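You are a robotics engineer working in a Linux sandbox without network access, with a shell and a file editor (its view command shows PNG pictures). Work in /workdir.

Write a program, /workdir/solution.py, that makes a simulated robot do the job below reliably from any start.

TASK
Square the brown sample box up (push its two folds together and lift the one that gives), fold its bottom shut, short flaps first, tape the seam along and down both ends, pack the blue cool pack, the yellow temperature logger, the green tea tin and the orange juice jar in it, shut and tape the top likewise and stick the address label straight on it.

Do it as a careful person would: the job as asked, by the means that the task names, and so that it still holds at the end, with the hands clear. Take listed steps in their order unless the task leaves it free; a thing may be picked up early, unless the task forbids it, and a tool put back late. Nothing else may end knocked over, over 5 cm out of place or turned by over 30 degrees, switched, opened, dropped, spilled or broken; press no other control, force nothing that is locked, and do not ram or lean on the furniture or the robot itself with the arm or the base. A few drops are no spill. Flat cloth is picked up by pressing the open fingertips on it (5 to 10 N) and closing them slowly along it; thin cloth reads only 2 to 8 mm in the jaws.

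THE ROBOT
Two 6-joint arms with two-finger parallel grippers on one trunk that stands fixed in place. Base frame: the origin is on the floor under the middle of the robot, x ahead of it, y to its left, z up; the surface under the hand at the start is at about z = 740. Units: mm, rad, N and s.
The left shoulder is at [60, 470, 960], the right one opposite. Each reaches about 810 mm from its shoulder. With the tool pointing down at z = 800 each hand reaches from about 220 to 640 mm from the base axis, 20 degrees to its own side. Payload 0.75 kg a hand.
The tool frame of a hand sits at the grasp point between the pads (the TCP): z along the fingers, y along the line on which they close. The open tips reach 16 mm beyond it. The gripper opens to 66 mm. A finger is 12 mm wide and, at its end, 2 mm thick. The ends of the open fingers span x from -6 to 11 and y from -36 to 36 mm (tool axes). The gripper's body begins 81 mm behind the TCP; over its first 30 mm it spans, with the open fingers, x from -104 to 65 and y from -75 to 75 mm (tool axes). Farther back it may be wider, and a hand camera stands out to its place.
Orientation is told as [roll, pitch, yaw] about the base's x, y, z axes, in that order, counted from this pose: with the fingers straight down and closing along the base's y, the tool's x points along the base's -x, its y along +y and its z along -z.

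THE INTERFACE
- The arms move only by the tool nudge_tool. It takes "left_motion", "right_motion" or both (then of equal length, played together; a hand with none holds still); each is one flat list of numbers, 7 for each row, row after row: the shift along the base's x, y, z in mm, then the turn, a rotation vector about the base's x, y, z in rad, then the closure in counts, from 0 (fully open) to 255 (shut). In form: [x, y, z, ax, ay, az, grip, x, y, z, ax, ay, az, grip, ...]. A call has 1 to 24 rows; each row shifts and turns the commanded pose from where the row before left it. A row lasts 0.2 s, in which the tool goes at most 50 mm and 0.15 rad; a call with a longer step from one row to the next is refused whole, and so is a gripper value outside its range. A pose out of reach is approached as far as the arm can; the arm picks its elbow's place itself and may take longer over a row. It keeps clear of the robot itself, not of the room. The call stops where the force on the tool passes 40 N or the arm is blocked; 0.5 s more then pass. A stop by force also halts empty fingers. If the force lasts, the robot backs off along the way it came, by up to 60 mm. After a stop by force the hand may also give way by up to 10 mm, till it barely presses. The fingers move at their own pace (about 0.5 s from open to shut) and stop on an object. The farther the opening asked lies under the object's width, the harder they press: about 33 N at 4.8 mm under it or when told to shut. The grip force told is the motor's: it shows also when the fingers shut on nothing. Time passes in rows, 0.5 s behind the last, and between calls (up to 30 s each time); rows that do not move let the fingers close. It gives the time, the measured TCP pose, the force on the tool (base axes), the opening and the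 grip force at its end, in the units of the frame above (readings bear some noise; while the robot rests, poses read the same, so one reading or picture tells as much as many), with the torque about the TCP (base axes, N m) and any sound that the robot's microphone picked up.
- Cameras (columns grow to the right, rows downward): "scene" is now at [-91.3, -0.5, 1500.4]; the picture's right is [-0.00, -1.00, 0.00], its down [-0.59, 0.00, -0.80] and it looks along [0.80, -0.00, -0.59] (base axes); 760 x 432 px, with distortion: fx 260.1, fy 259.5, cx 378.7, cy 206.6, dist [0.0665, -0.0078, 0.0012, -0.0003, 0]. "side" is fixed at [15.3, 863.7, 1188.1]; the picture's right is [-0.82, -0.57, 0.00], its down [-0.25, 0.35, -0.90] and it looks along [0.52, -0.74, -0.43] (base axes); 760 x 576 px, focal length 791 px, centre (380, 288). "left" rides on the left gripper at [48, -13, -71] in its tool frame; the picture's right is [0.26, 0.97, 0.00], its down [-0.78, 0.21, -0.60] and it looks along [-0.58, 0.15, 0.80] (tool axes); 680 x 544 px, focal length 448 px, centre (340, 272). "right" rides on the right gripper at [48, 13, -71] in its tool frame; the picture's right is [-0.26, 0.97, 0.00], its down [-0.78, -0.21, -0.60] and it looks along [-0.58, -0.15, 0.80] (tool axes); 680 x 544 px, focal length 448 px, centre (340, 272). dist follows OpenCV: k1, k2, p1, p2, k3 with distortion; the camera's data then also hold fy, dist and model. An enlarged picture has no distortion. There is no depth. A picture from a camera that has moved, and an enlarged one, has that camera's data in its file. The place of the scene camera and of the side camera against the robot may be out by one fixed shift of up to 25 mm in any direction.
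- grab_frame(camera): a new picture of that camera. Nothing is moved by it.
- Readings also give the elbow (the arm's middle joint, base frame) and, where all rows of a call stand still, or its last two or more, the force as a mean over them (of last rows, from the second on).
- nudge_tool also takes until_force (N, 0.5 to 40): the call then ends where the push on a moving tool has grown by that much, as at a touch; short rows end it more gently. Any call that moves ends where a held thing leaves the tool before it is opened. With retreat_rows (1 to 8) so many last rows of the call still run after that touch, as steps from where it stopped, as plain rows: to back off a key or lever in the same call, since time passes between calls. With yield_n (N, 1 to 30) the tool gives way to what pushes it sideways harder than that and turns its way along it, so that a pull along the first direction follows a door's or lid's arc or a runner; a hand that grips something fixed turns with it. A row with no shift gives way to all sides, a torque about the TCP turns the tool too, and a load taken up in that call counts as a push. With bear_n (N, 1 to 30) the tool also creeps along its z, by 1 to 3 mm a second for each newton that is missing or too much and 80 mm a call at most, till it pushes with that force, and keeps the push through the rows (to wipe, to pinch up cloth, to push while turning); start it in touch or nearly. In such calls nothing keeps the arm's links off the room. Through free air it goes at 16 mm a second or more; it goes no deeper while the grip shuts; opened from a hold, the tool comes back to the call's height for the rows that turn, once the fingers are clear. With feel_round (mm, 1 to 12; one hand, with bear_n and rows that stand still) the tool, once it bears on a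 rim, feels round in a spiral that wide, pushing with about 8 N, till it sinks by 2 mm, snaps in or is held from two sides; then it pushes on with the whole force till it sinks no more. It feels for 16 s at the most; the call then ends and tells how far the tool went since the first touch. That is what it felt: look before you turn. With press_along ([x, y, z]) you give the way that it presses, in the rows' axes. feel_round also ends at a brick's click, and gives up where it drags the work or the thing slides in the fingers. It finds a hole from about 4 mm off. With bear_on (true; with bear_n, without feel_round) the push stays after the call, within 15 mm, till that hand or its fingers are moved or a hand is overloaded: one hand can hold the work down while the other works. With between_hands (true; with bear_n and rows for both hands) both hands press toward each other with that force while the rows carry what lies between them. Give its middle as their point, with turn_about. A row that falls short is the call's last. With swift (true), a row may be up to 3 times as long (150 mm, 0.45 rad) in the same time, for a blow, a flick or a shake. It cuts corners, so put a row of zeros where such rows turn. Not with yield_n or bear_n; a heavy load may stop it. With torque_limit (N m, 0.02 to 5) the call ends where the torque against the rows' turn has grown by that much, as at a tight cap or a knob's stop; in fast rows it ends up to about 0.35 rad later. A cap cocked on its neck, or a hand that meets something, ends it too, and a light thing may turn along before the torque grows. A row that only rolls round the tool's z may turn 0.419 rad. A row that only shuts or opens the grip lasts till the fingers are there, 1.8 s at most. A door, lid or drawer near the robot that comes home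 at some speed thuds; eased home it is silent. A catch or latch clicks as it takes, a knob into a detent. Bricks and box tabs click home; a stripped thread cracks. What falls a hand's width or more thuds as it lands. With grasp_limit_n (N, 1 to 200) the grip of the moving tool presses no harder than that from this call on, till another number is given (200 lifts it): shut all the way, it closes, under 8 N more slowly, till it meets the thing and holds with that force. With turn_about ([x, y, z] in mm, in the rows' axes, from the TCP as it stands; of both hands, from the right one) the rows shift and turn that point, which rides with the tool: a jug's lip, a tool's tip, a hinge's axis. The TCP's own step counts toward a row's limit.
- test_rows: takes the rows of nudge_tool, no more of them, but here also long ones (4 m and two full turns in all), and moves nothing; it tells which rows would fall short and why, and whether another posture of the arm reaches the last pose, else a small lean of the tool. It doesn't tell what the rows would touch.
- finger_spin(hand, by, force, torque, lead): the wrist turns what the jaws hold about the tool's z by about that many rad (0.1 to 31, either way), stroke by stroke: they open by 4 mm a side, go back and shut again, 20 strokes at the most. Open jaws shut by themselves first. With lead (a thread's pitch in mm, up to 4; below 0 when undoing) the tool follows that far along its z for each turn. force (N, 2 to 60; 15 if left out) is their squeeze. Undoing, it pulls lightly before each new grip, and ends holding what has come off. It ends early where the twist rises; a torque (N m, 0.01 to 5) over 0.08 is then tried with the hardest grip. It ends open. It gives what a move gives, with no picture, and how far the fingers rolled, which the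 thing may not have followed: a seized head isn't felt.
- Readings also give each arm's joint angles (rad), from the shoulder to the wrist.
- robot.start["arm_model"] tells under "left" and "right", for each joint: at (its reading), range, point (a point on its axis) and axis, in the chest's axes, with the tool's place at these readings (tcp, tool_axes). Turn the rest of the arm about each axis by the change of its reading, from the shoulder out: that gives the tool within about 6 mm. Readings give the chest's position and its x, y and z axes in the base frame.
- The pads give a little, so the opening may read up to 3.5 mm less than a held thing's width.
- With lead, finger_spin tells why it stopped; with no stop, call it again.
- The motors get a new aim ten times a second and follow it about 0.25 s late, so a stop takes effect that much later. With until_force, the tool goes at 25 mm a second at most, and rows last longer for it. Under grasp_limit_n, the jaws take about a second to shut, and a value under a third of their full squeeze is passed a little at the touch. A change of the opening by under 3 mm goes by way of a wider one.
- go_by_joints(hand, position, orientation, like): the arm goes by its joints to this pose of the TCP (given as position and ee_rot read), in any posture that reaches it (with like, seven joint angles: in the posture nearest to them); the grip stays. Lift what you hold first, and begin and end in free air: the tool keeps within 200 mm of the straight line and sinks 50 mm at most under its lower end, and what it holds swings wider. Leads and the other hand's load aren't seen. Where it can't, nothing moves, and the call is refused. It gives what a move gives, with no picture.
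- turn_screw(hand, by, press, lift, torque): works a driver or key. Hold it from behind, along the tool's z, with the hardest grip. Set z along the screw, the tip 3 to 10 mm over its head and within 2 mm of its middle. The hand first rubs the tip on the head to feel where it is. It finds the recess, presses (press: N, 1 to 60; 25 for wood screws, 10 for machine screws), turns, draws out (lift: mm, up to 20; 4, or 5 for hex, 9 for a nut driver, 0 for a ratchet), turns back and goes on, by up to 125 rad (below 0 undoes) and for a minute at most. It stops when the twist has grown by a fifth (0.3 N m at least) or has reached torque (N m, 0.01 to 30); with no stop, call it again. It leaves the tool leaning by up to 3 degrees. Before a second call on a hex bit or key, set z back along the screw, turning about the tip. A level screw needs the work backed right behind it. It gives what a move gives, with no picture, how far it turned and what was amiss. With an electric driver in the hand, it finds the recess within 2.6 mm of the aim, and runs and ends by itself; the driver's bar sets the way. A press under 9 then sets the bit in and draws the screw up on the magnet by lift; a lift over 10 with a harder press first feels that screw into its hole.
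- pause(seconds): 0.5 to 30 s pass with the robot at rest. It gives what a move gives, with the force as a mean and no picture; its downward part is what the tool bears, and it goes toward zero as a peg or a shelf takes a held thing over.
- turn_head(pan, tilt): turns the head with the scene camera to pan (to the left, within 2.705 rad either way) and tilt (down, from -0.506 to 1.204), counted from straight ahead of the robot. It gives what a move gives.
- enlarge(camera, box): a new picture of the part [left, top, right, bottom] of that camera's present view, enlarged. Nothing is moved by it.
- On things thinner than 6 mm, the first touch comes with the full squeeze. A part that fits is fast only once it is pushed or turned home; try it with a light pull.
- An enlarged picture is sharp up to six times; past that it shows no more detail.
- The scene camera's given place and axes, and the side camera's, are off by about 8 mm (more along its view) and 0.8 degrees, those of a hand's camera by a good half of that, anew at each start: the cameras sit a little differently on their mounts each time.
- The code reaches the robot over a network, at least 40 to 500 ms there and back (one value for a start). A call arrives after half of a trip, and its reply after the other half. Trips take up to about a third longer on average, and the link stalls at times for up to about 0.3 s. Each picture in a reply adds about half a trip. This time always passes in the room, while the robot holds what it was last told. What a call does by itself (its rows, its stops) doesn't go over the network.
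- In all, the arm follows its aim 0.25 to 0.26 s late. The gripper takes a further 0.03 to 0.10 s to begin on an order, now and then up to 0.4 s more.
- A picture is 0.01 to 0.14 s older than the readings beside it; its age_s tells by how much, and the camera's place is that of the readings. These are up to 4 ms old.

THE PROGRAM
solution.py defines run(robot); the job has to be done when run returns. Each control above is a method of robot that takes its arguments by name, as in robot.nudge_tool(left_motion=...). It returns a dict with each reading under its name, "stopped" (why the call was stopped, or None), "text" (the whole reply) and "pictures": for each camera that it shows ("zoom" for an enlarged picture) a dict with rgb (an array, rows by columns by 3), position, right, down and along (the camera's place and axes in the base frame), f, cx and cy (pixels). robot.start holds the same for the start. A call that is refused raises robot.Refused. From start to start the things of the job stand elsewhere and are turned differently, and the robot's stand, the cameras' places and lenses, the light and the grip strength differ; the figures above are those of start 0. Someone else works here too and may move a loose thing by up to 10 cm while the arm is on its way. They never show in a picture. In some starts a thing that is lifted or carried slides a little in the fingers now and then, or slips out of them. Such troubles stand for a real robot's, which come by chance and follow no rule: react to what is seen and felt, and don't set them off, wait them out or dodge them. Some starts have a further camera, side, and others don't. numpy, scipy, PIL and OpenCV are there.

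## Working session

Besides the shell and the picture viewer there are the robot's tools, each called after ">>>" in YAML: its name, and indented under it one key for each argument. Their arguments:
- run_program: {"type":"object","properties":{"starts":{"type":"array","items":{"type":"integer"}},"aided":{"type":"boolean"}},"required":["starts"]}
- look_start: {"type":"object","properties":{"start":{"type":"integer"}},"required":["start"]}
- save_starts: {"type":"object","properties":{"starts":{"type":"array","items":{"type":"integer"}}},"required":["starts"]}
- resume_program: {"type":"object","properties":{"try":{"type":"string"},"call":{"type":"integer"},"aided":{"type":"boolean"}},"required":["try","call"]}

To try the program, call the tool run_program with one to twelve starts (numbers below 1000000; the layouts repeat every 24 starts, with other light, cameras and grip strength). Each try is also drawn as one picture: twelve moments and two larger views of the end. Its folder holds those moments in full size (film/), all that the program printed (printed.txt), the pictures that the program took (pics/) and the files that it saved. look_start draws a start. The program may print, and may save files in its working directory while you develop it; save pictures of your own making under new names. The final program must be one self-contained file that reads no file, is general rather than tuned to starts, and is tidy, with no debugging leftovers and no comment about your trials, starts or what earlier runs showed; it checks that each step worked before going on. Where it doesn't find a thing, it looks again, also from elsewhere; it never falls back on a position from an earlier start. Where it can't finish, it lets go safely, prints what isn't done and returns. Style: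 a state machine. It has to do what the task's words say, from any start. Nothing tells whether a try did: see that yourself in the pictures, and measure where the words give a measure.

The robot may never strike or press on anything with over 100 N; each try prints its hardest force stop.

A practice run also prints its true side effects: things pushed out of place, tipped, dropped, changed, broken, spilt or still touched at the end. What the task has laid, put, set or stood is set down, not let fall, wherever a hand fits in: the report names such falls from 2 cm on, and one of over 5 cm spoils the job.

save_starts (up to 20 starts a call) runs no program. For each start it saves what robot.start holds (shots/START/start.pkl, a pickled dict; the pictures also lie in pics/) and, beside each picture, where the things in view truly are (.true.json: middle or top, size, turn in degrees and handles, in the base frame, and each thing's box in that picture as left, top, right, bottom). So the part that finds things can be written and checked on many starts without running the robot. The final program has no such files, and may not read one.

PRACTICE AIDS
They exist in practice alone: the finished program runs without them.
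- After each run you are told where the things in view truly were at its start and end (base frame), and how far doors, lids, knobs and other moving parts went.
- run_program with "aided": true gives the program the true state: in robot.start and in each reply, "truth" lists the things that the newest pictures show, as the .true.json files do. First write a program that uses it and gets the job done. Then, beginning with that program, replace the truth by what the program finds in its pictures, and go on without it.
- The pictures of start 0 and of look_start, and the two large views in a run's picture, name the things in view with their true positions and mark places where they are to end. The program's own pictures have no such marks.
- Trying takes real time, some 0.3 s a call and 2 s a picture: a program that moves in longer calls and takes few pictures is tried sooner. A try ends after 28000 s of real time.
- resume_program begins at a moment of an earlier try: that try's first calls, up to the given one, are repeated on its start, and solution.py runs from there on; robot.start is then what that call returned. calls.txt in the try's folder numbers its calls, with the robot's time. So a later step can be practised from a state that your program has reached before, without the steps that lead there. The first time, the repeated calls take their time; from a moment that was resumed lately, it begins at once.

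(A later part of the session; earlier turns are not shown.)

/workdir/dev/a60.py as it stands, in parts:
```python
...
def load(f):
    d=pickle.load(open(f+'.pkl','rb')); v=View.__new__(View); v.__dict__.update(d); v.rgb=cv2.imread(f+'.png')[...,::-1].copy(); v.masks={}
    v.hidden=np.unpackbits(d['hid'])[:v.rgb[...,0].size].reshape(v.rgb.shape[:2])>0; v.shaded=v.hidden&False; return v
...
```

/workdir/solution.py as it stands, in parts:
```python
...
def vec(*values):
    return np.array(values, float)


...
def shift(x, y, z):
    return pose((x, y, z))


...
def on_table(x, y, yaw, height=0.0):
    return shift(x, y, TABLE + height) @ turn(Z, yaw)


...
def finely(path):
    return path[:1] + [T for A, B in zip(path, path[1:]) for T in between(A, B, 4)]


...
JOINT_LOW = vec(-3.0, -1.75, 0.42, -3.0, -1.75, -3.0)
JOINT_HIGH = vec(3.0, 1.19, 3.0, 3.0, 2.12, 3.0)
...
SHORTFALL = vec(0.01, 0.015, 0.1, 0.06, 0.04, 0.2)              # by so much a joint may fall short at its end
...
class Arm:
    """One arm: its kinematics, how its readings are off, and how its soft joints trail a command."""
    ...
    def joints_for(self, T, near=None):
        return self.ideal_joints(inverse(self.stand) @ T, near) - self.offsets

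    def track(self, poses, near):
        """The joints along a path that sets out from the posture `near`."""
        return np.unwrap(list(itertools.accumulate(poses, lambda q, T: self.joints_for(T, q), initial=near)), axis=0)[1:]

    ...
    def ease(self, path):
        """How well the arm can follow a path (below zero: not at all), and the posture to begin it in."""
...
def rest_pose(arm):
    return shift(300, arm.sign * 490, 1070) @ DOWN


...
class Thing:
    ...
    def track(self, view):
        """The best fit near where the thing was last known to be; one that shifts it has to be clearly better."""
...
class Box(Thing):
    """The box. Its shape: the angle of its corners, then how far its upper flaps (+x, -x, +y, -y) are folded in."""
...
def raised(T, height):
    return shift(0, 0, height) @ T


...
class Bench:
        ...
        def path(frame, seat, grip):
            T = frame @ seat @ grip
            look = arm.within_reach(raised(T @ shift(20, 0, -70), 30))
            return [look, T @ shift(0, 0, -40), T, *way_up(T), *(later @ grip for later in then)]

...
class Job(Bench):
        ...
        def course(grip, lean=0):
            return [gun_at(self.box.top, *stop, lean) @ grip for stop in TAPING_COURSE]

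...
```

```bash
cd /workdir; cat src/10_geometry.py | sed -n 1,135p; sed -n 1,150p src/50_things.py; ls shots | head -30
```

```text
"""Makes up the brown sample box, packs it, tapes it shut and labels it.

Lengths are in mm, angles in degrees unless they belong to joints, poses are 4 x 4 matrices.
"""
import itertools
import re
from collections import Counter, defaultdict
from contextlib import suppress

import cv2
import numpy as np
from scipy import ndimage
from scipy.optimize import least_squares
from scipy.spatial.distance import cdist
from scipy.spatial.transform import Rotation

# ---------------------------------------------------------------- geometry

X, Y, Z = np.eye(3)
TABLE = 740.0


class Trouble(Exception):
    """A step did not go as it should."""


class Slip(Trouble):
    """What a hand held has left it."""


def vec(*values):
    return np.array(values, float)


def unit(v):
    return np.asarray(v, float) / np.linalg.norm(v)


def pose(position=(0, 0, 0), axes=np.eye(3)):
    T = np.eye(4)
    T[:3, :3], T[:3, 3] = axes, position
    return T


def shift(x, y, z):
    return pose((x, y, z))


def spin(rotvec):
    return cv2.Rodrigues(np.asarray(rotvec, float))[0]


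def rotvec_of(axes):
    return Rotation.from_matrix(axes).as_rotvec()


def turn(axis, degrees, about=(0, 0, 0)):
    R = spin(unit(axis) * np.radians(degrees))
    return pose(np.asarray(about) - R @ about, R)


def twist(six):
    """The pose given by a shift and a rotation vector in degrees."""
    return pose(six[:3], spin(np.radians(six[3:6])))


def inverse(T):
    return pose(-T[:3, :3].T @ T[:3, 3], T[:3, :3].T)


def place(T, points):
    return np.asarray(points, float) @ T[:3, :3].T + T[:3, 3]


def step(A, B):
    """The shift and the rotation vector (rad), in base axes, that lead from A to B."""
    return np.r_[B[:3, 3] - A[:3, 3], rotvec_of(B[:3, :3] @ A[:3, :3].T)]


def stepped(A, six):
    return pose(A[:3, 3] + six[:3], spin(six[3:]) @ A[:3, :3])


def aim(position, along, closing):
    """The tool pose with the fingers pointing `along` and the tool's y nearest to `closing`."""
    z = unit(along)
    x = unit(np.cross(closing, z))
    return pose(position, np.column_stack([x, np.cross(z, x), z]))


def on_table(x, y, yaw, height=0.0):
    return shift(x, y, TABLE + height) @ turn(Z, yaw)


def heading(v):
    return np.degrees(np.arctan2(v[1], v[0]))


def wrap(degrees, period=360.0):
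    return (degrees + period / 2) % period - period / 2


def sin(degrees):
    return np.sin(np.radians(degrees))


def cos(degrees):
    return np.cos(np.radians(degrees))


def between(A, B, count):
    """So many poses on the straight way from A to B, the last being B."""
    return [stepped(A, step(A, B) * (i + 1) / count) for i in range(count)]


def finely(path):
    return path[:1] + [T for A, B in zip(path, path[1:]) for T in between(A, B, 4)]


class Block:
    """A cuboid about the origin of a frame."""

    def __init__(self, frame, half):
        self.frame, self.half = frame, np.asarray(half, float)

    def distance(self, points):
        beyond = np.abs(place(inverse(self.frame), points)) - self.half
        return np.linalg.norm(np.maximum(beyond, 0), axis=-1) + np.minimum(beyond.max(-1), 0)

    def corners(self):
        return place(self.frame, self.half * list(itertools.product((-1, 1), repeat=3)))


DOWN = turn(Y, 180)
HALF_TURN = turn(Z, 180)
# ---------------------------------------------------------------- finding things

COLOURS = {                     # hue from and to, saturations at which it begins to count and counts fully, least value
    "card": (14, 48, 0.1, 0.36, 0.08), "orange": (14, 44, 0.45, 0.58, 0.12), "red": (-25, 12, 0.33, 0.48, 0.1),
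    "yellow": (40, 72, 0.25, 0.4, 0.2), "green": (90, 172, 0.17, 0.32, 0.08), "blue": (185, 228, 0.3, 0.46, 0.1)}
ON_TABLE, IN_HAND = (60, 60, 0, 0, 0, 25), (15, 2, 3, 0, 10, 0)     # how far a thing may lie off its guess
END, SIDE, TOP, FLOOR = 123.7, 88.7, 52.5, -45.3                    # the squared box's faces, from its middle
LONG_HINGE, SHORT_HINGE = (87.0, 50.5), (122.0, 46.7)               # how far out and how far up
ROLL, ROLLER = vec(82, 26.3, 30), vec(182.5, -36.3, 30)             # in the tape gun's frame
LABEL_HEIGHT = 75.0


def colour_mask(view, colour):
    """How much each pixel has of this colour, from zero to one."""
    if colour not in view.masks:
        hue, saturation, value = hsv(cv2.GaussianBlur(view.rgb, (0, 0), 0.7))
        if colour == "white":
            usual, brightest = np.percentile(value * (saturation < 0.3), (55, 99.9))
            view.masks[colour] = (saturation < 0.3) & (value > max((usual + brightest) / 2, 1.5 * usual))
        else:
            first, last, faint, full, least = COLOURS[colour]
            view.masks[colour] = ((hue > first) & (hue < last) & (value > least)) * np.clip((saturation - faint) / (full - faint), 0, 1)
        if colour == "card":        # in deep shade it is only a little less blue than the table
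            red, green, blue = cv2.GaussianBlur(np.float32(view.rgb) + 1, (0, 0), 1.6).transpose(2, 0, 1)
            shaded = (value > 0.07) & (value < 0.24) & (saturation < 0.36) & (red > 0.85 * green)
            view.masks[colour] = np.maximum(view.masks[colour], shaded * np.clip((green / blue - 1.07) / 0.09, 0, 1))
    return view.masks[colour] * np.float32(~(view.hidden | view.shaded))


def tape_contrast(view, face, places):
    """How much redder than the card a strip along a face's x axis is at both its edges, at these places."""
    def contrast(x):
        red, green, blue = np.log(view.plan(face @ shift(x, 0, 0), 3, 48, 1).mean(0) + 4).T
        redness = np.convolve(2 * red - green - blue, np.ones(7) / 7, "same")
        return max(min(redness[middle + 17 * side] - redness[middle + 31 * side] for side in (1, -1)) for middle in range(34, 63))

    return vec(*map(contrast, places))


def areas_in_box(view, centre):
    """How much of each of the goods shows in the open box. The jar is told by its cap, which glare is not to pass for."""
    *coloured, pale = [np.uint8(view.plan(centre, 80, 110, 1, colour_mask(view, thing.colours[-1])) > 0.5) for thing in goods()]
    others = cv2.morphologyEx(cv2.medianBlur(sum(coloured), 5), cv2.MORPH_CLOSE, np.ones((31, 31)))
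    cap = cv2.morphologyEx(pale * (cv2.dilate(others, np.ones((11, 11))) == 0), cv2.MORPH_OPEN, np.ones((7, 7)))
    return [patch.sum() for patch in (*coloured, cap)]


def spot_signs(view):
    """Blocks for the wide white signs that lean at the back of the table."""
    plan = view.plan(on_table(740, 0, 0), 220, 600, 4, colour_mask(view, "white"))
    patches = cv2.morphologyEx(np.uint8(plan.T > 0.5), cv2.MORPH_CLOSE, np.ones((5, 5)))
    signs = []
    for contour in cv2.findContours(patches, cv2.RETR_EXTERNAL, cv2.CHAIN_APPROX_SIMPLE)[0]:
        corners = cv2.approxPolyDP(cv2.convexHull(contour), 4, True)[:, 0] * 4 + (520, -600)
        for a, b in zip(corners, np.roll(corners, -1, axis=0)):
            if a[1] - b[1] > 250:
                foot = on_table(*(a + b) / 2, heading(a - b) - 90)
                signs.append(Block(foot @ turn(Y, 30) @ shift(50, 0, 150), (50, np.linalg.norm(a - b) / 2, 150)))
    return signs


def brick(xs, ys, zs, rounded=0.0):
    corners = np.array(list(itertools.product(xs, ys, zs)), float)
    inward = np.sign(corners.mean(0) - corners) * rounded * 0.6
    return np.vstack([corners + inward * (1 - axis) for axis in (X, Y, Z)]) if rounded else corners


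def drum(radius, zs, x=0.0, y=0.0):
    return np.array([(x + radius * cos(a), y + radius * sin(a), z) for z in zs for a in range(0, 360, 15)])


class Outline:
    """Points on the visible outline of a thing's parts, and where their colours end in a picture."""

    def __init__(self, view, colours, parts, reach):
        points = np.vstack(parts)
        pixels = view.project(points)
        self.view, self.scale = view, view.focal[0] / max(place(inverse(view.pose), points)[:, 2].mean(), 60)
        spacing = max(2.5, np.ptp(np.clip(pixels, 0, 700), axis=0).sum() / 110)
        drawn, starts, rows = np.zeros(view.rgb.shape[:2], np.uint8), np.cumsum([0, *map(len, parts)]), []
        for i in sorted(range(len(parts)), key=lambda i: -np.linalg.norm(parts[i].mean(0) - view.eye)):
            label = 1 + colours.index(colours[i])
            order = starts[i] + paint(drawn, pixels[starts[i]:starts[i + 1]], label)
            order = np.r_[order, order[0]]
            round_it = np.r_[0, np.cumsum(np.linalg.norm(np.diff(pixels[order], axis=0), axis=1))]
            share, side = np.modf(np.interp(np.arange(0.5, min(round_it[-1], 9000), spacing), round_it, range(len(order))))
            rows.append(np.column_stack([order[side.astype(int)], order[side.astype(int) + 1], share, 0 * share + label]))
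        first, second, share, label = np.vstack(rows).T
        self.first, self.second, self.share = first.astype(int), second.astype(int), share[:, None]
        tangent = pixels[self.second] - pixels[self.first]
        self.normal = tangent[:, ::-1] * (1, -1) / (np.linalg.norm(tangent, axis=1, keepdims=True) + 1e-9)
        spots = self.spots(points)

        def beside(image, offset, outside):
            return ndimage.map_coordinates(image, (spots + offset * self.normal).T[::-1], order=0, cval=outside)

        covered = np.uint8(view.hidden | view.shaded)
        within = beside(drawn, -1.5, 255)
        rim = ((within == label) | (within == 255)) & (beside(drawn, 2, 0) != label) & (beside(drawn, 4, 0) != label)
        rim &= np.array([colour is not None for colour in colours])[label.astype(int) - 1]
        clear = beside(covered, -2, 1) + beside(covered, 2, 1) == 0
        self.found, self.good = spots.copy(), np.zeros(len(spots), bool)
        for colour in set(colours) - {None}:
            chosen = rim & clear & (label == 1 + colours.index(colour))
            self.search(colour_mask(view, colour), covered, chosen, max(reach * self.scale, 2.5))
        self.seen, self.unseen = (rim & clear).sum(), (rim & ~clear).sum()

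    def spots(self, points):
        pixels = self.view.project(points)
        return pixels[self.first] * (1 - self.share) + pixels[self.second] * self.share

    def search(self, mask, covered, chosen, reach):
        """Moves the chosen points to where the colour falls off most steeply."""
        pitch = reach / 20
        width = max(8, round(2.5 / pitch))
        offsets = np.arange(-20 - width, 21 + width) * pitch
        lines = self.found[chosen, None] + self.normal[chosen, None] * offsets[:, None]
        sums, unseen = np.cumsum(sample(mask, lines), axis=1), np.cumsum(sample(covered, lines, 1), axis=1)
        fall = (2 * sums[:, width:-width] - sums[:, :-2 * width] - sums[:, 2 * width:]
                - unseen[:, 2 * width:] + unseen[:, width:-width]) / width
        offsets = offsets[width:-width] + pitch / 2
        best = (fall - 0.25 * np.abs(offsets) / reach).argmax(1)
        self.found[chosen] += self.normal[chosen] * offsets[best, None]
        self.good[chosen] = fall[np.arange(len(best)), best] > 0.25

    def misses(self, points):
        return ((self.spots(points) - self.found) * self.normal).sum(1)[self.good] / self.scale


class Thing:
    """Convex coloured parts in a frame that rests on the table. The first part is the one that catches the eye."""

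    reaches = (16, 10, 6, 4)    # how far from the outline its edges are looked for, round by round
    enough = 0.5                # so much of the outline has to agree with a picture
    glimpse = 0.4               # the same for a picture from close by, which shows only a part

    def __init__(self, name, symmetry, *parts):
        self.name, self.symmetry = name, symmetry
        self.colours, self.solids = map(list, zip(*parts))
        self.frame = None
        self.way_home = None    # the poses it went through when it was lifted from its place
        self.astray = False     # whether it has got out of its place through the robot
        self.shape = self.play = np.zeros(0)

    @property
    def period(self):
        """The angle by which the thing can be turned on the table and look the same."""
        return self.symmetry

    def parts(self, shape):
0
1
10
11
12
13
14
15
16
17
18
19
2
20
21
22
23
3
4
5
6
7
8
9
```

```bash
cd /workdir; sed -n 150,386p src/50_things.py; nproc
```

```text
    def parts(self, shape):
        return self.solids

    def points(self):
        return place(self.frame, np.vstack(self.parts(self.shape)))

    def off(self, frame):
        """How far the thing lies from a frame: its shift in mm and its turn in degrees, added up."""
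        moved = inverse(frame) @ self.frame
        return np.linalg.norm(moved[:2, 3]) + abs(wrap(heading(moved[:, 0]), self.period)) * self.period / 360

    @property
    def home(self):
        return on_table(*self.way_home[0][:2, 3], heading(self.way_home[0][:, 0]))

    def is_home(self):
        return not self.shape.any() and self.off(self.home) < 35

    def blocks(self):
        return [Block(self.frame @ pose((part.min(0) + part.max(0)) / 2), np.ptp(part, axis=0) / 2) for part in self.parts(self.shape)]

    def fit(self, views, guess, freedom=ON_TABLE, reaches=None, dice=None, doubt=0.0):
        """Gives the share of the outline that agrees with the pictures, the frame and the shape that fit best.

        Of the hidden outline, the share `doubt` counts as not agreeing.
        """
        spread, reaches = np.r_[freedom, self.play], reaches or self.reaches
        free = np.eye(len(spread))[:, spread > 0]
        values = np.zeros(free.shape[1]) if dice is None else dice.normal(0, np.r_[spread[:6] / 4, self.play]) @ free

        def state(v):
            return guess @ twist((free @ v)[:6]), self.shape + (free @ v)[6:]

        def misses(v):
            frame, shape = state(v)
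            points = place(frame, np.vstack(self.parts(shape)))
            return np.concatenate([outline.misses(points) for outline in outlines])

        for reach in reaches:
            frame, shape = state(values)
            outlines = [Outline(view, self.colours, [place(frame, part) for part in self.parts(shape)], reach) for view in views]
            values = robust_fit(misses, values, spread[spread > 0], max(reach / 4, 0.8), rounds=2)
        agreed = (np.abs(misses(values)) < max(2.5, reaches[-1] / 3)).sum()
        seen, unseen = np.sum([(outline.seen, outline.unseen) for outline in outlines], axis=0)
        return (agreed / max(seen + doubt * unseen, 0.35 * (seen + unseen), 1), *state(values))

    def shows_in(self, view):
        """Whether a picture from close by shows the thing where it was last known to be."""
        return self.fit([view], self.frame, (8, 8, 0, 0, 0, 6), (8, 5))[0] > self.glimpse

    def track(self, view):
        """The best fit near where the thing was last known to be; one that shifts it has to be clearly better."""
        def likelihood(fit):
            return fit[0] - np.interp(self.off(fit[1]), (10, 30), (0, 0.1))

        dice = np.random.default_rng(0)
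        best = max((self.fit([view], self.frame, reaches=self.reaches[first:]) for first in (0, -3)), key=likelihood)
        for _ in range(8):
            if best[0] < 0.85:
                best = max(best, self.fit([view], self.frame, dice=dice), key=likelihood)
        elsewhere = self.try_patches(view) if self.astray and best[0] < 0.7 else best
        return elsewhere if elsewhere[0] > best[0] + 0.1 else best

    def stances(self):
        """The shapes in which the thing is looked for when it has been lost."""
        return [self.shape]

    def spot(self, view, *more_views):
        """The best fit anywhere in a picture."""
        fits, known = [], self.shape
        for self.shape in self.stances():
            fits.append(self.try_patches(view, more_views))
        self.shape = known
        return max(fits, key=lambda fit: fit[0])

    def try_patches(self, view, more_views=()):
        """Tries the thing on every patch of its colour; gives the best fit."""
        def likelihood(fit):
            turned = 0 if self.frame is None else wrap(heading(fit[1][:, 0]) - heading(self.frame[:, 0]), self.period)
            return fit[0] - abs(turned) / 600

        middle = self.parts(self.shape)[0].mean(0)
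        area = np.prod(np.ptp(self.parts(self.shape)[0], axis=0)[:2])
        mask = cv2.morphologyEx(np.uint8(colour_mask(view, self.colours[0]) > 0.6), cv2.MORPH_CLOSE, np.ones((3, 3)))
        _, _, stats, centres = cv2.connectedComponentsWithStats(mask)
        fits = []
        for pixels, at in zip(stats[1:, 4], view.at_height(centres[1:], TABLE + middle[2])):
            size = pixels * (np.linalg.norm(at - view.eye) / view.focal[0]) ** 2 / area
            if 0.15 < size < 6 and 120 < at[0] < 850 and abs(at[1]) < 780:
                fits += [self.fit([view], on_table(*at[:2], yaw) @ shift(*-middle[:2], 0), reaches=[*area ** 0.5 * vec(0.45, 0.2)], doubt=0.4)
                         for yaw in range(0, self.period, 30)]
        fits = sorted(fits, key=lambda fit: -fit[0])[:4]
        return max([self.fit([view, *more_views], fit[1], doubt=0.4) for fit in fits], key=likelihood, default=(0.0, None, None))


class Box(Thing):
    """The box. Its shape: the angle of its corners, then how far its upper flaps (+x, -x, +y, -y) are folded in."""

    reaches = (40, 22, 12, 6, 4)
    glimpse = 0.3

    def __init__(self):
        super().__init__("box", 180, *[("card", None)] * 5)
        self.stage = "lying"
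        self.shape, self.play = vec(2, 0, 0, 0, 0), np.zeros(5)

    def middle(self, shape):
        """The box's own axes in its frame: x across, y along it, z toward the end that is worked on."""
        if self.stage == "lying":
            return shift(0, -WIDTH / 2 * cos(shape[0]), SIDE + WIDTH / 2 * (sin(shape[0]) - 1)) @ turn(Y, -90)
        return shift(0, 0, HALF_TUBE if self.stage == "bottom" else TOP)

    @property
    def centre(self):
        return self.frame @ self.middle(self.shape)

    @property
    def top(self):
        """Axes on the shut upper end: x along the seam, the way the tape is laid."""
        return self.centre @ shift(0, 0, TOP) @ turn(Z, 90)

    def end_wall(self, angle):
        """Axes on the end wall where the tape ends (0) or begins (180): x runs down it."""
        return self.top @ turn(Z, angle) @ shift(END, 0, 0) @ turn(Y, 90)

    def parts(self, shape):
        across = sin(shape[0]) * X - cos(shape[0]) * Y
        walls = [(s * WIDTH / 2 * across, s * Y, LENGTH / 2, LONG_HINGE[1]) for s in (1, -1)]
        walls += [(s * LENGTH / 2 * Y, -s * across, WIDTH / 2, SHORT_HINGE[1]) for s in (1, -1)]
        tube, flaps = [], []
        for (middle, along, half, up), angle in zip(walls, shape[1:]):
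            outward = vec(along[1], -along[0], 0)
            way, face = cos(angle) * Z - sin(angle) * outward, sin(angle) * Z + cos(angle) * outward
            tube += [middle + (SIDE - WIDTH / 2) * outward + end * along + z * Z
                     for end in (-half, half) for z in (-TOP if self.stage == "top" else -up - FLAP, up)]
            flaps.append([middle + 2 * outward + up * Z + CARD / 2 * face + length * way + end * along
                          for length in (-2, FLAP) for end in (3 - half, half - 3)])
        return [place(self.middle(shape), part) for part in [tube] + flaps]

    def stances(self):
        return [vec(angle, 0, 0, 0, 0) for angle in (2, 45, 88)] if self.stage == "lying" else [self.shape]

    def stands_out(self, view, flap, angle):
        """Whether card is seen where a flap would show beside the box if it stood at this angle."""
        outlines = np.zeros((2, *view.rgb.shape[:2]), np.uint8)
        for image, shape in zip(outlines, (self.shape, np.where(np.arange(5) == flap, angle, self.shape))):
            for part in self.parts(shape):
                paint(image, view.project(place(self.frame, part)), 1)
        beside = (outlines[1] > cv2.dilate(outlines[0], np.ones((5, 5), np.uint8))) & ~view.hidden & ~view.shaded
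        return colour_mask(view, "card")[beside].sum() / max(beside.sum(), 150)

    def blocks(self):
        points = np.vstack(self.parts(self.shape))
        return [Block(self.frame @ pose((points.min(0) + points.max(0)) / 2), np.ptp(points, axis=0) / 2)]


class Label(Thing):
    """The label on its feeder; its -x end overhangs."""

    enough = 0.8

    def __init__(self):
        super().__init__("address label", 180, ("white", brick((-57, 57), (-38, 38), (LABEL_HEIGHT,) * 2)))

    def blocks(self):
        return [Block(self.frame @ shift(26, 0, LABEL_HEIGHT / 2), (57, 62, LABEL_HEIGHT / 2))]


class Tippable(Thing):
    """A thing that may land on another side when it falls. Its shape: the angle by which it is tipped over."""

    angles = (0, 90)

    def __init__(self, *description):
        super().__init__(*description)
        self.shape, self.play = vec(0), vec(0)

    def stances(self):
        return [vec(angle) for angle in self.angles] if self.astray else [self.shape]


class TapeGun(Tippable):
    """The gun as it lies on its side plate; its frame is under the place where it is gripped, x toward its nose."""

    glimpse = 0.15
    angles = (0, 90, 124, 180)

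    def __init__(self):
        handle = "red", brick((-108, 16), (-10.6, 10.6), (15, 45), 6)
        super().__init__("tape gun", 360, ("red", drum(37, (54, 56), *ROLL[:2])), ("orange", drum(54, (5, 55), *ROLL[:2])),
                         ("red", drum(37, (4, 6), *ROLL[:2])), handle)
        self.colours.append(None)       # the plate mirrors what is round it
        self.handle = Thing("handle", 360, handle)

    @staticmethod
    def seat(shape):
        """The gun's own axes in its frame. On edge it rests on its tail and its roller, and may lean on its roll."""
        rise, lift = {90: (7.4, -5.5), 124: (6.3, -1)}.get(shape[0], (0, 0))
        return shift(0, 0, 30 + lift) @ turn(Y, -rise) @ turn(X, shape[0]) @ shift(0, 0, -30)

    def parts(self, shape):
        if not shape[0]:
            return self.solids
        hub, roll, covered_hub, handle = self.solids
        plate = vec((9, 41, 0), (9, -15, 0), (140, -27, 0), (117, 41, 0))
        flat_parts = () if shape[0] % 180 else (hub, np.maximum(covered_hub, 41 * Y), plate)
        return [place(self.seat(shape), part) for part in (handle, roll, *flat_parts)]

    def track(self, view):
        """The roll fits however the gun is turned, so the handle has to agree by itself."""
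        agreement, frame, shape = super().track(view)
        return min(agreement, self.handle.fit([view], frame @ self.seat(shape), (4, 4, 4, 0, 3, 3), (6, 4))[0] + 0.25), frame, shape


class Vessel(Tippable):
    """A thing that stands upright, or lies with its top toward its frame's x."""

    glimpse = 0.3

    @property
    def period(self):
        return 360 if self.shape[0] else self.symmetry

    def seat(self, shape):
        """The vessel's own axes in its frame. Where it lies on its side, its own x is up."""
        width, _, height = np.ptp(np.vstack(self.solids), axis=0)
        return shift(-height / 2, 0, width / 2 + 1) @ turn(Y, 90) @ HALF_TURN if shape[0] else np.eye(4)

    def parts(self, shape):
        return [place(self.seat(shape), part) for part in self.solids]


def goods():
    return [Thing("cool pack", 180, ("blue", brick((-55, 55), (-27, 27), (0, 24), 5))),
            Thing("temperature logger", 180, ("yellow", brick((-37.5, 37.5), (-20, 20), (0, 20), 4))),
            Vessel("tea tin", 30, ("green", drum(26, (0, 40)))),
            Vessel("juice jar", 90, ("orange", brick((-21, 21), (-21, 21), (0, 44), 6)), ("white", drum(16.5, (46, 61))))]
2
```

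```bash
cd /workdir; cat > dev/r1.py <<'EOF'
import sys,pickle,numpy as np
sys.path.insert(0,'/workdir')
from solution import *
st=pickle.load(open('shots/14/start.pkl','rb'))
L,R=Arm('left',st),Arm('right',st)
for a in (L,R): a.aim_joints=a.joints_for(rest_pose(a))
def path_for(box,sign,station,course=shifting):
    holds = course(box, sign, station)
    (first, before), (last, after) = [(B @ shift(0, sign * 22, 0) @ hold, B @ shift(0, sign * 40, 0) @ hold) for B, hold in (holds[0], holds[-1])]
    return [raised(before, 60), first, *(B @ hold for B, hold in holds), last, raised(after, 60)]
def margin(arm,path):
    q=arm.ease(path)[1]; tr=arm.track(finely(path),q)
    m=np.minimum(tr-JOINT_LOW,JOINT_HIGH-tr)+0.02+SHORTFALL
    i,j=np.unravel_index(m.argmin(),m.shape)
    return m.min(),j,i,np.abs(tr[:,4]).min()
if __name__=='__main__':
  for stage in ('bottom','top'):
    print(stage)
    for h in (45,55,62,69,76,83,90,97):
        print('heading',h)
        for x in (320,360,400,440):
            s=''
            for y in (-100,-50,0,50,76,120):
                b=Box(); b.stage=stage; b.shape=vec(90,90,90,90,90); b.frame=on_table(x,y,h)
                for a in (L,R):
                    m,j,i,w=margin(a,path_for(b,a.sign,on_table(376,10,0) if stage=='bottom' else on_table(356,-20,46)))
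                    s+=' %5.2f/%d%s'%(m,j,'*' if m<0 else '~' if w<0.2 else ' ')
                s+=' |'
            print(x,s)
EOF
python3 dev/r1.py
```

```text
bottom
heading 45
320   0.52/4   0.71/2  |  0.52/4   0.71/2  |  0.52/4   0.71/2  |  0.46/2   0.71/2  |  0.41/2   0.68/1  |  0.34/2   0.61/1  |
360   0.52/4   0.68/4  |  0.52/4   0.71/2  |  0.52/4   0.69/1  |  0.52/4   0.63/1  |  0.52/4   0.59/1  |  0.46/2   0.52/1  |
400   0.52/4   0.65/4  |  0.52/4   0.64/1  |  0.52/4   0.59/1  |  0.52/4   0.53/1  |  0.52/4   0.50/1  |  0.52/4   0.42/1  |
440   0.52/4   0.56/1  |  0.52/4   0.53/1  |  0.52/4   0.49/1  |  0.52/4   0.43/1  |  0.52/4   0.38/1  |  0.52/4   0.30/1  |
heading 55
320   0.25/3   0.57/4  |  0.32/3   0.65/4  |  0.41/3   0.64/1  |  0.41/2   0.58/1  |  0.34/2   0.54/1  |  0.24/2   0.46/1  |
360   0.51/3   0.53/4  |  0.52/4   0.60/1  |  0.52/4   0.55/1  |  0.49/2   0.48/1  |  0.43/2   0.44/1  |  0.34/2   0.36/1  |
400   0.52/4   0.48/4  |  0.52/4   0.49/1  |  0.52/4   0.44/1  |  0.52/4   0.37/1  |  0.52/4   0.32/1  |  0.46/2   0.21/1  |
440   0.52/4   0.41/1  |  0.52/4   0.36/1  |  0.52/4   0.30/1  |  0.52/4   0.21/1  |  0.52/4   0.12/1  |  0.52/4  -0.11/1* |
heading 62
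320   0.15/4   0.47/4  |  0.15/4   0.54/4  |  0.15/4   0.55/1  |  0.15/4   0.47/1  |  0.15/4   0.43/1  |  0.22/2   0.34/1  |
360   0.15/4~  0.41/4  |  0.15/4   0.48/4  |  0.21/3   0.44/1  |  0.36/3   0.36/1  |  0.41/2   0.31/1  |  0.30/2   0.19/1  |
400   0.28/3~  0.35/4  |  0.36/3   0.37/1  |  0.46/3   0.30/1  |  0.52/4   0.20/1  |  0.50/2   0.02/2  |  0.41/2  -0.11/1* |
440   0.52/4   0.25/4  |  0.52/4   0.19/1  |  0.52/4  -0.10/2* |  0.52/4  -0.11/1* |  0.52/4  -0.11/1* |  0.52/4  -0.11/1* |
heading 69
320   0.15/4   0.36/4  |  0.15/4   0.42/4  |  0.15/4   0.44/1  |  0.15/4   0.35/1  |  0.15/4   0.29/1  |  0.15/4   0.13/1  |
360   0.15/4   0.29/4  |  0.15/4   0.34/4  |  0.15/4   0.30/1  |  0.15/4   0.18/1  |  0.15/4  -0.10/2* |  0.15/4  -0.11/1* |
400   0.15/4~  0.20/4  |  0.15/4   0.20/1  |  0.15/4  -0.10/2* |  0.15/4  -0.11/1* |  0.25/3  -0.11/1* |  0.39/2  -0.11/1* |
440   0.15/4~ -0.10/2* |  0.15/4~ -0.11/1* |  0.25/3  -0.11/1* |  0.39/3  -0.11/1* |  0.48/3  -0.11/1* |  0.49/2  -0.11/1* |
heading 76
320  -1.97/5*  0.25/4  |  0.15/4   0.29/4  |  0.15/4   0.31/1  |  0.15/4   0.14/1  |  0.15/4  -0.10/2* |  0.15/4  -0.11/1* |
360  -1.97/5*  0.15/4  |  0.15/4   0.18/4  |  0.15/4  -0.10/2* |  0.15/4  -0.11/1* |  0.15/4  -0.11/1* |  0.15/4  -0.11/1* |
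400  -1.97/5* -0.10/2* |  0.15/4  -0.11/1* |  0.15/4  -0.11/1* |  0.15/4  -0.11/1* |  0.15/4  -0.11/1* |  0.15/4  -0.11/1* |
440   0.09/5  -0.11/1* |  0.15/4  -0.11/1* |  0.15/4  -0.11/1* |  0.15/4  -0.11/1* |  0.15/4  -0.11/1* |  0.21/3  -0.11/1* |
heading 83
320  -1.97/5*  0.11/4  | -1.97/5*  0.13/4  |  0.14/5  -0.10/2* |  0.15/4  -0.11/1* |  0.15/4  -0.11/1* |  0.15/4  -0.11/1* |
360  -1.97/5* -0.07/2* | -1.97/5* -0.10/2* |  0.15/4  -0.11/1* |  0.15/4  -0.11/1* |  0.15/4  -0.11/1* |  0.15/4  -0.11/1* |
400  -1.97/5* -0.11/1* | -1.97/5* -0.11/1* |  0.15/4  -0.11/1* |  0.15/4  -0.11/1* |  0.15/4  -0.11/1* |  0.15/4  -0.11/1* |
440  -1.98/5* -0.11/1* | -1.97/5* -0.11/1* |  0.15/4  -0.11/1* |  0.15/4  -0.11/1* |  0.15/4  -0.11/1* |  0.15/4  -0.11/1* |
heading 90
320  -1.97/5* -0.05/4* | -1.97/5* -0.10/2* | -1.97/5* -0.11/1* |  0.15/4  -0.11/1* |  0.15/4  -0.11/1* |  0.15/4  -0.11/1* |
360  -1.97/5* -0.14/4* | -1.97/5* -0.11/1* | -1.97/5* -0.11/1* |  0.15/4  -0.11/1* |  0.15/4  -0.11/1* |  0.15/4  -0.11/1* |
400  -1.97/5* -0.16/4* | -1.97/5* -0.11/1* | -1.97/5* -0.11/1* |  0.15/4  -0.11/1* |  0.15/4  -0.11/1* |  0.15/4  -0.12/1* |
440  -1.98/5* -0.17/4* | -1.97/5* -0.11/4* | -1.97/5* -0.11/1* |  0.15/4  -0.11/1* |  0.15/4  -0.12/1* |  0.15/4  -0.12/1* |
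heading 97
320  -1.97/5* -0.19/4* | -1.97/5* -0.13/4* | -1.97/5* -0.11/1* |  0.11/5  -0.11/1* |  0.15/4  -0.11/1* |  0.15/4  -0.11/1* |
360  -1.97/5* -0.21/4* | -1.97/5* -0.15/4* | -1.97/5* -0.11/1* |  0.10/5  -0.11/1* |  0.14/5  -0.11/1* |  0.15/4  -0.12/1* |
400  -1.97/5* -0.23/4* | -1.97/5* -0.17/4* | -1.97/5* -0.11/4* |  0.10/5  -0.11/1* |  0.14/5  -0.12/1* |  0.15/4  -0.12/1* |
440  -1.98/5* -0.24/4* | -1.97/5* -0.19/4* | -1.97/5* -0.13/4* |  0.09/5  -0.12/1* |  0.14/5  -0.12/1* |  0.15/4  -0.12/1* |
top
heading 45
320   0.75/1   0.54/1  |  0.83/2   0.54/1  |  0.70/2   0.54/1  |  0.57/2   0.54/1  |  0.51/2   0.52/1  |  0.44/2   0.46/1  |
360   0.70/1   0.54/1  |  0.78/1   0.54/1  |  0.79/2   0.53/1  |  0.68/2   0.48/1  |  0.63/2   0.44/1  |  0.56/2   0.38/1  |
400   0.64/1   0.51/1  |  0.73/1   0.48/1  |  0.80/1   0.44/1  |  0.80/2   0.39/1  |  0.75/2   0.36/1  |  0.69/2   0.29/1  |
440   0.58/1   0.42/1  |  0.66/1   0.39/1  |  0.73/1   0.35/1  |  0.79/1   0.29/1  |  0.81/1   0.25/1  |  0.83/2   0.17/1  |
heading 55
320   0.76/1   0.54/1  |  0.83/2   0.53/1  |  0.66/2   0.49/1  |  0.52/2   0.43/1  |  0.45/2   0.40/1  |  0.34/2   0.33/1  |
360   0.72/1   0.48/1  |  0.81/1   0.45/1  |  0.74/2   0.40/1  |  0.60/2   0.35/1  |  0.54/2   0.31/1  |  0.45/2   0.23/1  |
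400   0.67/1   0.39/1  |  0.76/1   0.35/1  |  0.83/2   0.30/1  |  0.71/2   0.24/1  |  0.65/2   0.19/1  |  0.57/2   0.09/1  |
440   0.62/1   0.27/1  |  0.70/1   0.24/1  |  0.78/1   0.18/1  |  0.82/2   0.09/1  |  0.77/2   0.02/1  |  0.70/2  -0.22/1* |
heading 62
320   0.75/1~  0.49/1  |  0.83/2~  0.45/1  |  0.68/2~  0.40/1  |  0.52/2   0.34/1  |  0.44/2   0.30/1  |  0.32/2   0.21/1  |
360   0.72/1~  0.40/1  |  0.81/1   0.36/1  |  0.74/2   0.30/1  |  0.59/2   0.23/1  |  0.52/2   0.18/1  |  0.41/2   0.07/1  |
400   0.68/1   0.29/1  |  0.77/1   0.24/1  |  0.82/2   0.18/1  |  0.68/2   0.08/1  |  0.61/2   0.01/1  |  0.52/2  -0.22/1* |
440   0.63/1   0.14/1  |  0.72/1   0.09/1  |  0.80/1  -0.04/1* |  0.78/2  -0.22/1* |  0.72/2  -0.22/1* |  0.63/2  -0.22/1* |
heading 69
320  -1.83/3*  0.41/1  |  0.49/5~  0.36/1  |  0.73/2~  0.30/1  |  0.56/2~  0.22/1  |  0.47/2~  0.17/1  |  0.33/2~  0.04/1  |
360   0.25/3~  0.30/1  |  0.80/1~  0.25/1  |  0.77/2~  0.18/1  |  0.61/2~  0.07/1  |  0.53/2  -0.02/1* |  0.41/2  -0.22/1* |
400   0.67/1~  0.17/1  |  0.76/1~  0.10/1  |  0.83/2~ -0.04/1* |  0.68/2  -0.22/1* |  0.61/2  -0.22/1* |  0.50/2  -0.22/1* |
440   0.62/1~ -0.14/1* |  0.72/1~ -0.22/1* |  0.80/1  -0.22/1* |  0.77/2  -0.22/1* |  0.70/2  -0.22/1* |  0.60/2  -0.22/1* |
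heading 76
320  -1.83/3*  0.32/1  | -1.83/3*  0.26/1  |  0.16/5~  0.18/1  |  0.43/5~  0.06/1  |  0.53/2~ -0.12/1* |  0.38/2~ -0.22/1* |
360  -1.83/3*  0.19/1  | -1.83/3*  0.12/1  |  0.41/5~ -0.04/1* |  0.66/2~ -0.22/1* |  0.57/2~ -0.22/1* |  0.43/2~ -0.22/1* |
400  -1.83/3* -0.12/1* | -1.83/3* -0.22/1* |  0.83/2~ -0.22/1* |  0.72/2~ -0.22/1* |  0.63/2~ -0.22/1* |  0.51/2  -0.22/1* |
440  -0.01/3* -0.22/1* |  0.71/1~ -0.22/1* |  0.80/1~ -0.22/1* |  0.79/2~ -0.22/1* |  0.71/2  -0.22/1* |  0.60/2  -0.22/1* |
heading 83
320  -1.83/3*  0.19/4  | -1.83/3*  0.13/1  | -1.83/3* -0.04/1* |  0.12/5  -0.22/1* |  0.20/5  -0.22/1* |  0.28/5  -0.22/1* |
360  -1.83/3*  0.02/1  | -1.83/3* -0.19/1* | -1.83/3* -0.22/1* |  0.20/5  -0.22/1* |  0.33/5  -0.22/1* |  0.49/2  -0.22/1* |
400  -1.83/3* -0.22/1* | -1.83/3* -0.22/1* | -1.83/3* -0.22/1* |  0.40/5~ -0.22/1* |  0.64/5~ -0.22/1* |  0.55/2~ -0.22/1* |
440   0.57/1~ -0.22/1* | -1.83/3* -0.22/1* | -1.83/3* -0.22/1* |  0.83/2~ -0.22/1* |  0.76/2~ -0.22/1* |  0.62/2~ -0.22/1* |
heading 90
320  -1.83/3*  0.03/4  | -1.83/3* -0.14/1* | -1.83/3* -0.22/1* | -1.83/3* -0.22/1* |  0.08/5  -0.22/1* |  0.17/5  -0.22/1* |
360  -1.83/3* -0.22/1* | -1.83/3* -0.22/1* | -1.83/3* -0.22/1* | -1.83/3* -0.22/1* |  0.09/5  -0.22/1* |  0.21/5  -0.22/1* |
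400  -1.83/3* -0.22/1* | -1.83/3* -0.22/1* | -1.83/3* -0.22/1* | -1.83/3* -0.22/1* |  0.12/5  -0.22/1* |  0.33/5  -0.22/1* |
440  -1.83/3* -0.22/1* | -1.83/3* -0.22/1* | -1.83/3* -0.22/1* | -1.83/3* -0.22/1* |  0.18/5~ -0.22/1* |  0.58/5~ -0.22/1* |
heading 97
320  -1.83/3* -0.19/1* | -1.83/3* -0.22/1* | -1.83/3* -0.22/1* | -1.83/3* -0.22/1* | -1.83/3* -0.22/1* |  0.12/5  -0.22/1* |
360  -1.83/3* -0.22/1* | -1.83/3* -0.22/1* | -1.83/3* -0.22/1* | -1.83/3* -0.22/1* | -1.83/3* -0.22/1* |  0.10/5  -0.22/1* |
400  -1.83/3* -0.22/1* | -1.83/3* -0.22/1* | -1.83/3* -0.22/1* | -1.83/3* -0.22/1* | -1.83/3* -0.22/1* |  0.10/5  -0.22/1* |
440  -1.83/3* -0.22/1* | -1.83/3* -0.22/1* | -1.83/3* -0.22/1* | -1.83/3* -0.22/1* | -1.83/3* -0.22/1* |  0.11/5  -0.22/1* |
```

```bash
cd /workdir; cat mont.py; ls runs/093_start4814/pics/*.png | sed 's/.*\///' | awk -F_ '$1>175 && $1<302' | tr '\n' ' '; cd runs/093_start4814/pics; python3 ../../../mont.py /tmp/m1.png 4 450 $(ls *.png | awk -F_ '$1>235 && $1<299'); cd /workdir;  ls runs/093_start4822/pics/*.png | sed 's/.*\///' | awk -F_ '$1>300 && $1<480' | tr '\n' ' '
```

```text
#!/usr/bin/env python3
"""mont.py out cols width files... : montage"""
import sys
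from PIL import Image, ImageDraw
out,cols,w=sys.argv[1],int(sys.argv[2]),int(sys.argv[3])
ims=[]
for f in sys.argv[4:]:
    im=Image.open(f).convert('RGB'); im=im.resize((w,int(im.height*w/im.width)),Image.LANCZOS)
    ImageDraw.Draw(im).text((3,3),f.split('/')[-1],fill=(255,255,0)); ims.append(im)
rows=[ims[i:i+cols] for i in range(0,len(ims),cols)]
H=sum(max(i.height for i in r) for r in rows)
W=Image.new('RGB',(w*cols,H));y=0
for r in rows:
    for j,i in enumerate(r): W.paste(i,(j*w,y))
    y+=max(i.height for i in r)
W.save(out)
180_zoom.png 181_zoom.png 185_right.png 187_right.png 193_zoom.png 245_zoom.png 246_zoom.png 247_zoom.png 250_right.png 251_zoom.png 258_zoom.png 259_zoom.png 260_zoom.png 262_right.png 270_zoom.png 271_zoom.png 272_zoom.png 274_right.png 275_zoom.png 277_right.png 279_zoom.png 283_right.png 285_right.png 298_zoom.png 299_zoom.png 300_zoom.png 301_zoom.png 301_zoom.png 303_left.png 304_zoom.png 305_zoom.png 308_zoom.png 310_left.png 312_left.png 313_zoom.png 316_left.png 318_zoom.png 319_zoom.png 321_zoom.png 323_left.png 325_left.png 326_zoom.png 328_left.png 329_zoom.png 330_zoom.png 333_zoom.png 335_left.png 337_left.png 338_zoom.png 341_left.png 343_zoom.png 345_zoom.png 347_left.png 349_left.png 350_zoom.png 352_left.png 353_zoom.png 354_zoom.png 357_zoom.png 359_left.png 361_left.png 362_zoom.png 372_left.png 375_left.png 377_left.png 381_zoom.png 382_zoom.png 384_zoom.png 386_left.png 388_left.png 389_zoom.png 390_zoom.png 391_zoom.png 393_zoom.png 395_left.png 397_left.png 398_zoom.png 400_left.png 409_zoom.png 411_left.png 413_left.png 418_zoom.png 431_left.png 432_zoom.png 439_zoom.png 441_left.png 444_left.png 450_zoom.png 460_left.png 461_zoom.png 463_left.png 466_left.png 473_zoom.png 
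```

View /tmp/m1.png

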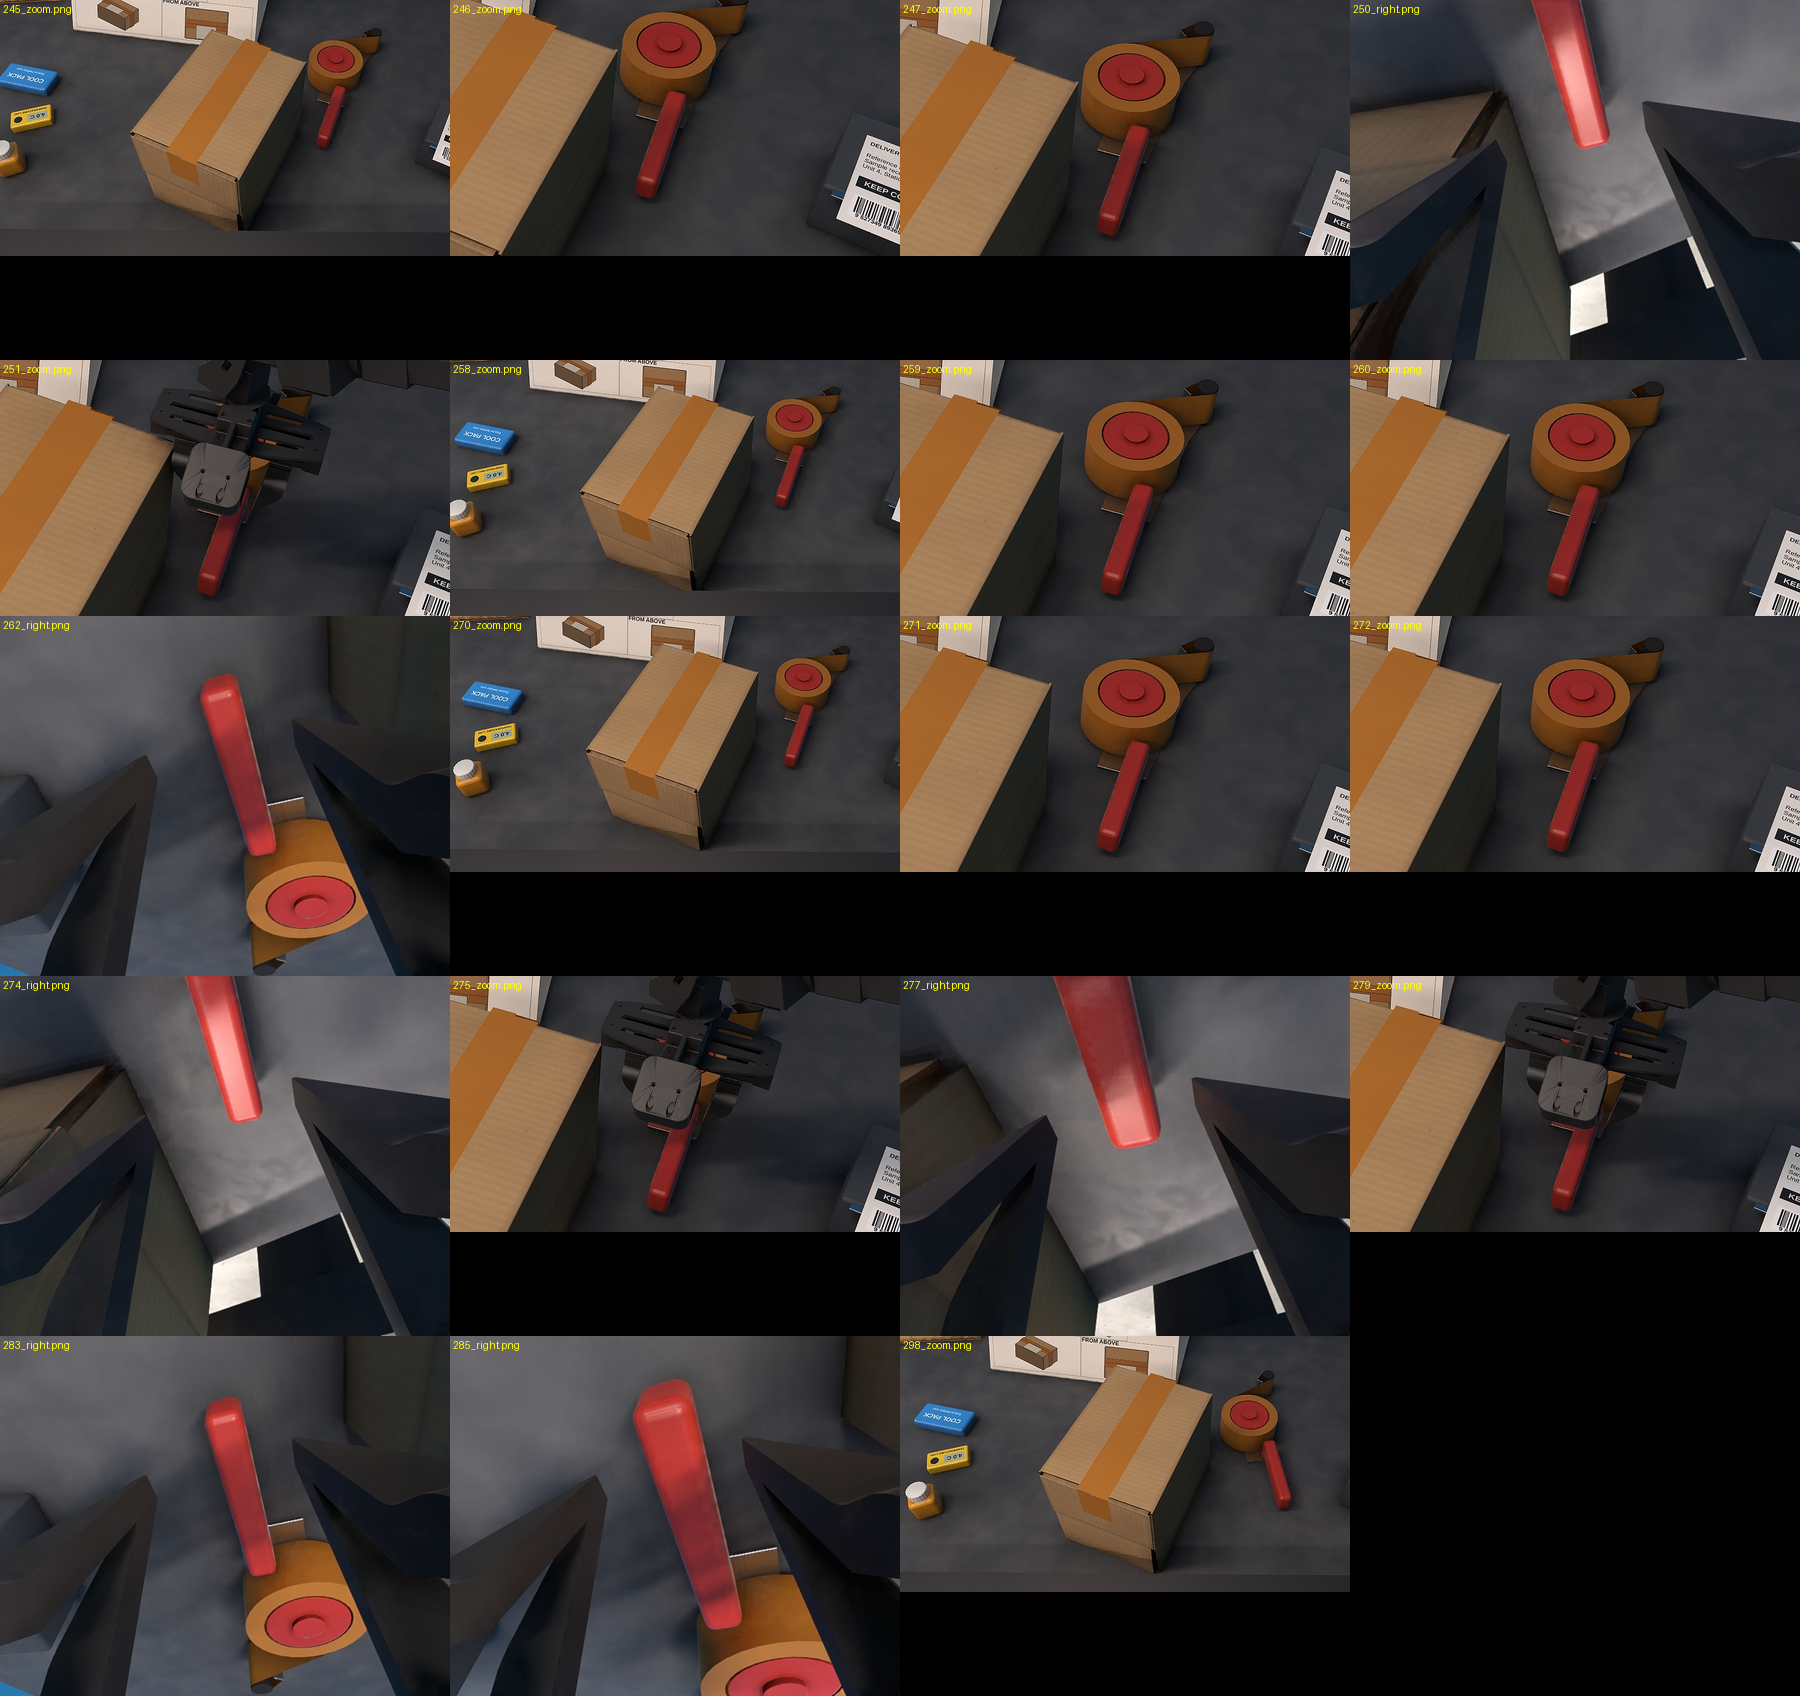

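```bash
cd /workdir/runs/093_start4822/pics; python3 ../../../mont.py /tmp/m1.png 6 330 $(ls *.png | awk -F_ '$1>299 && $1<402')
```

```text
(no output)
```

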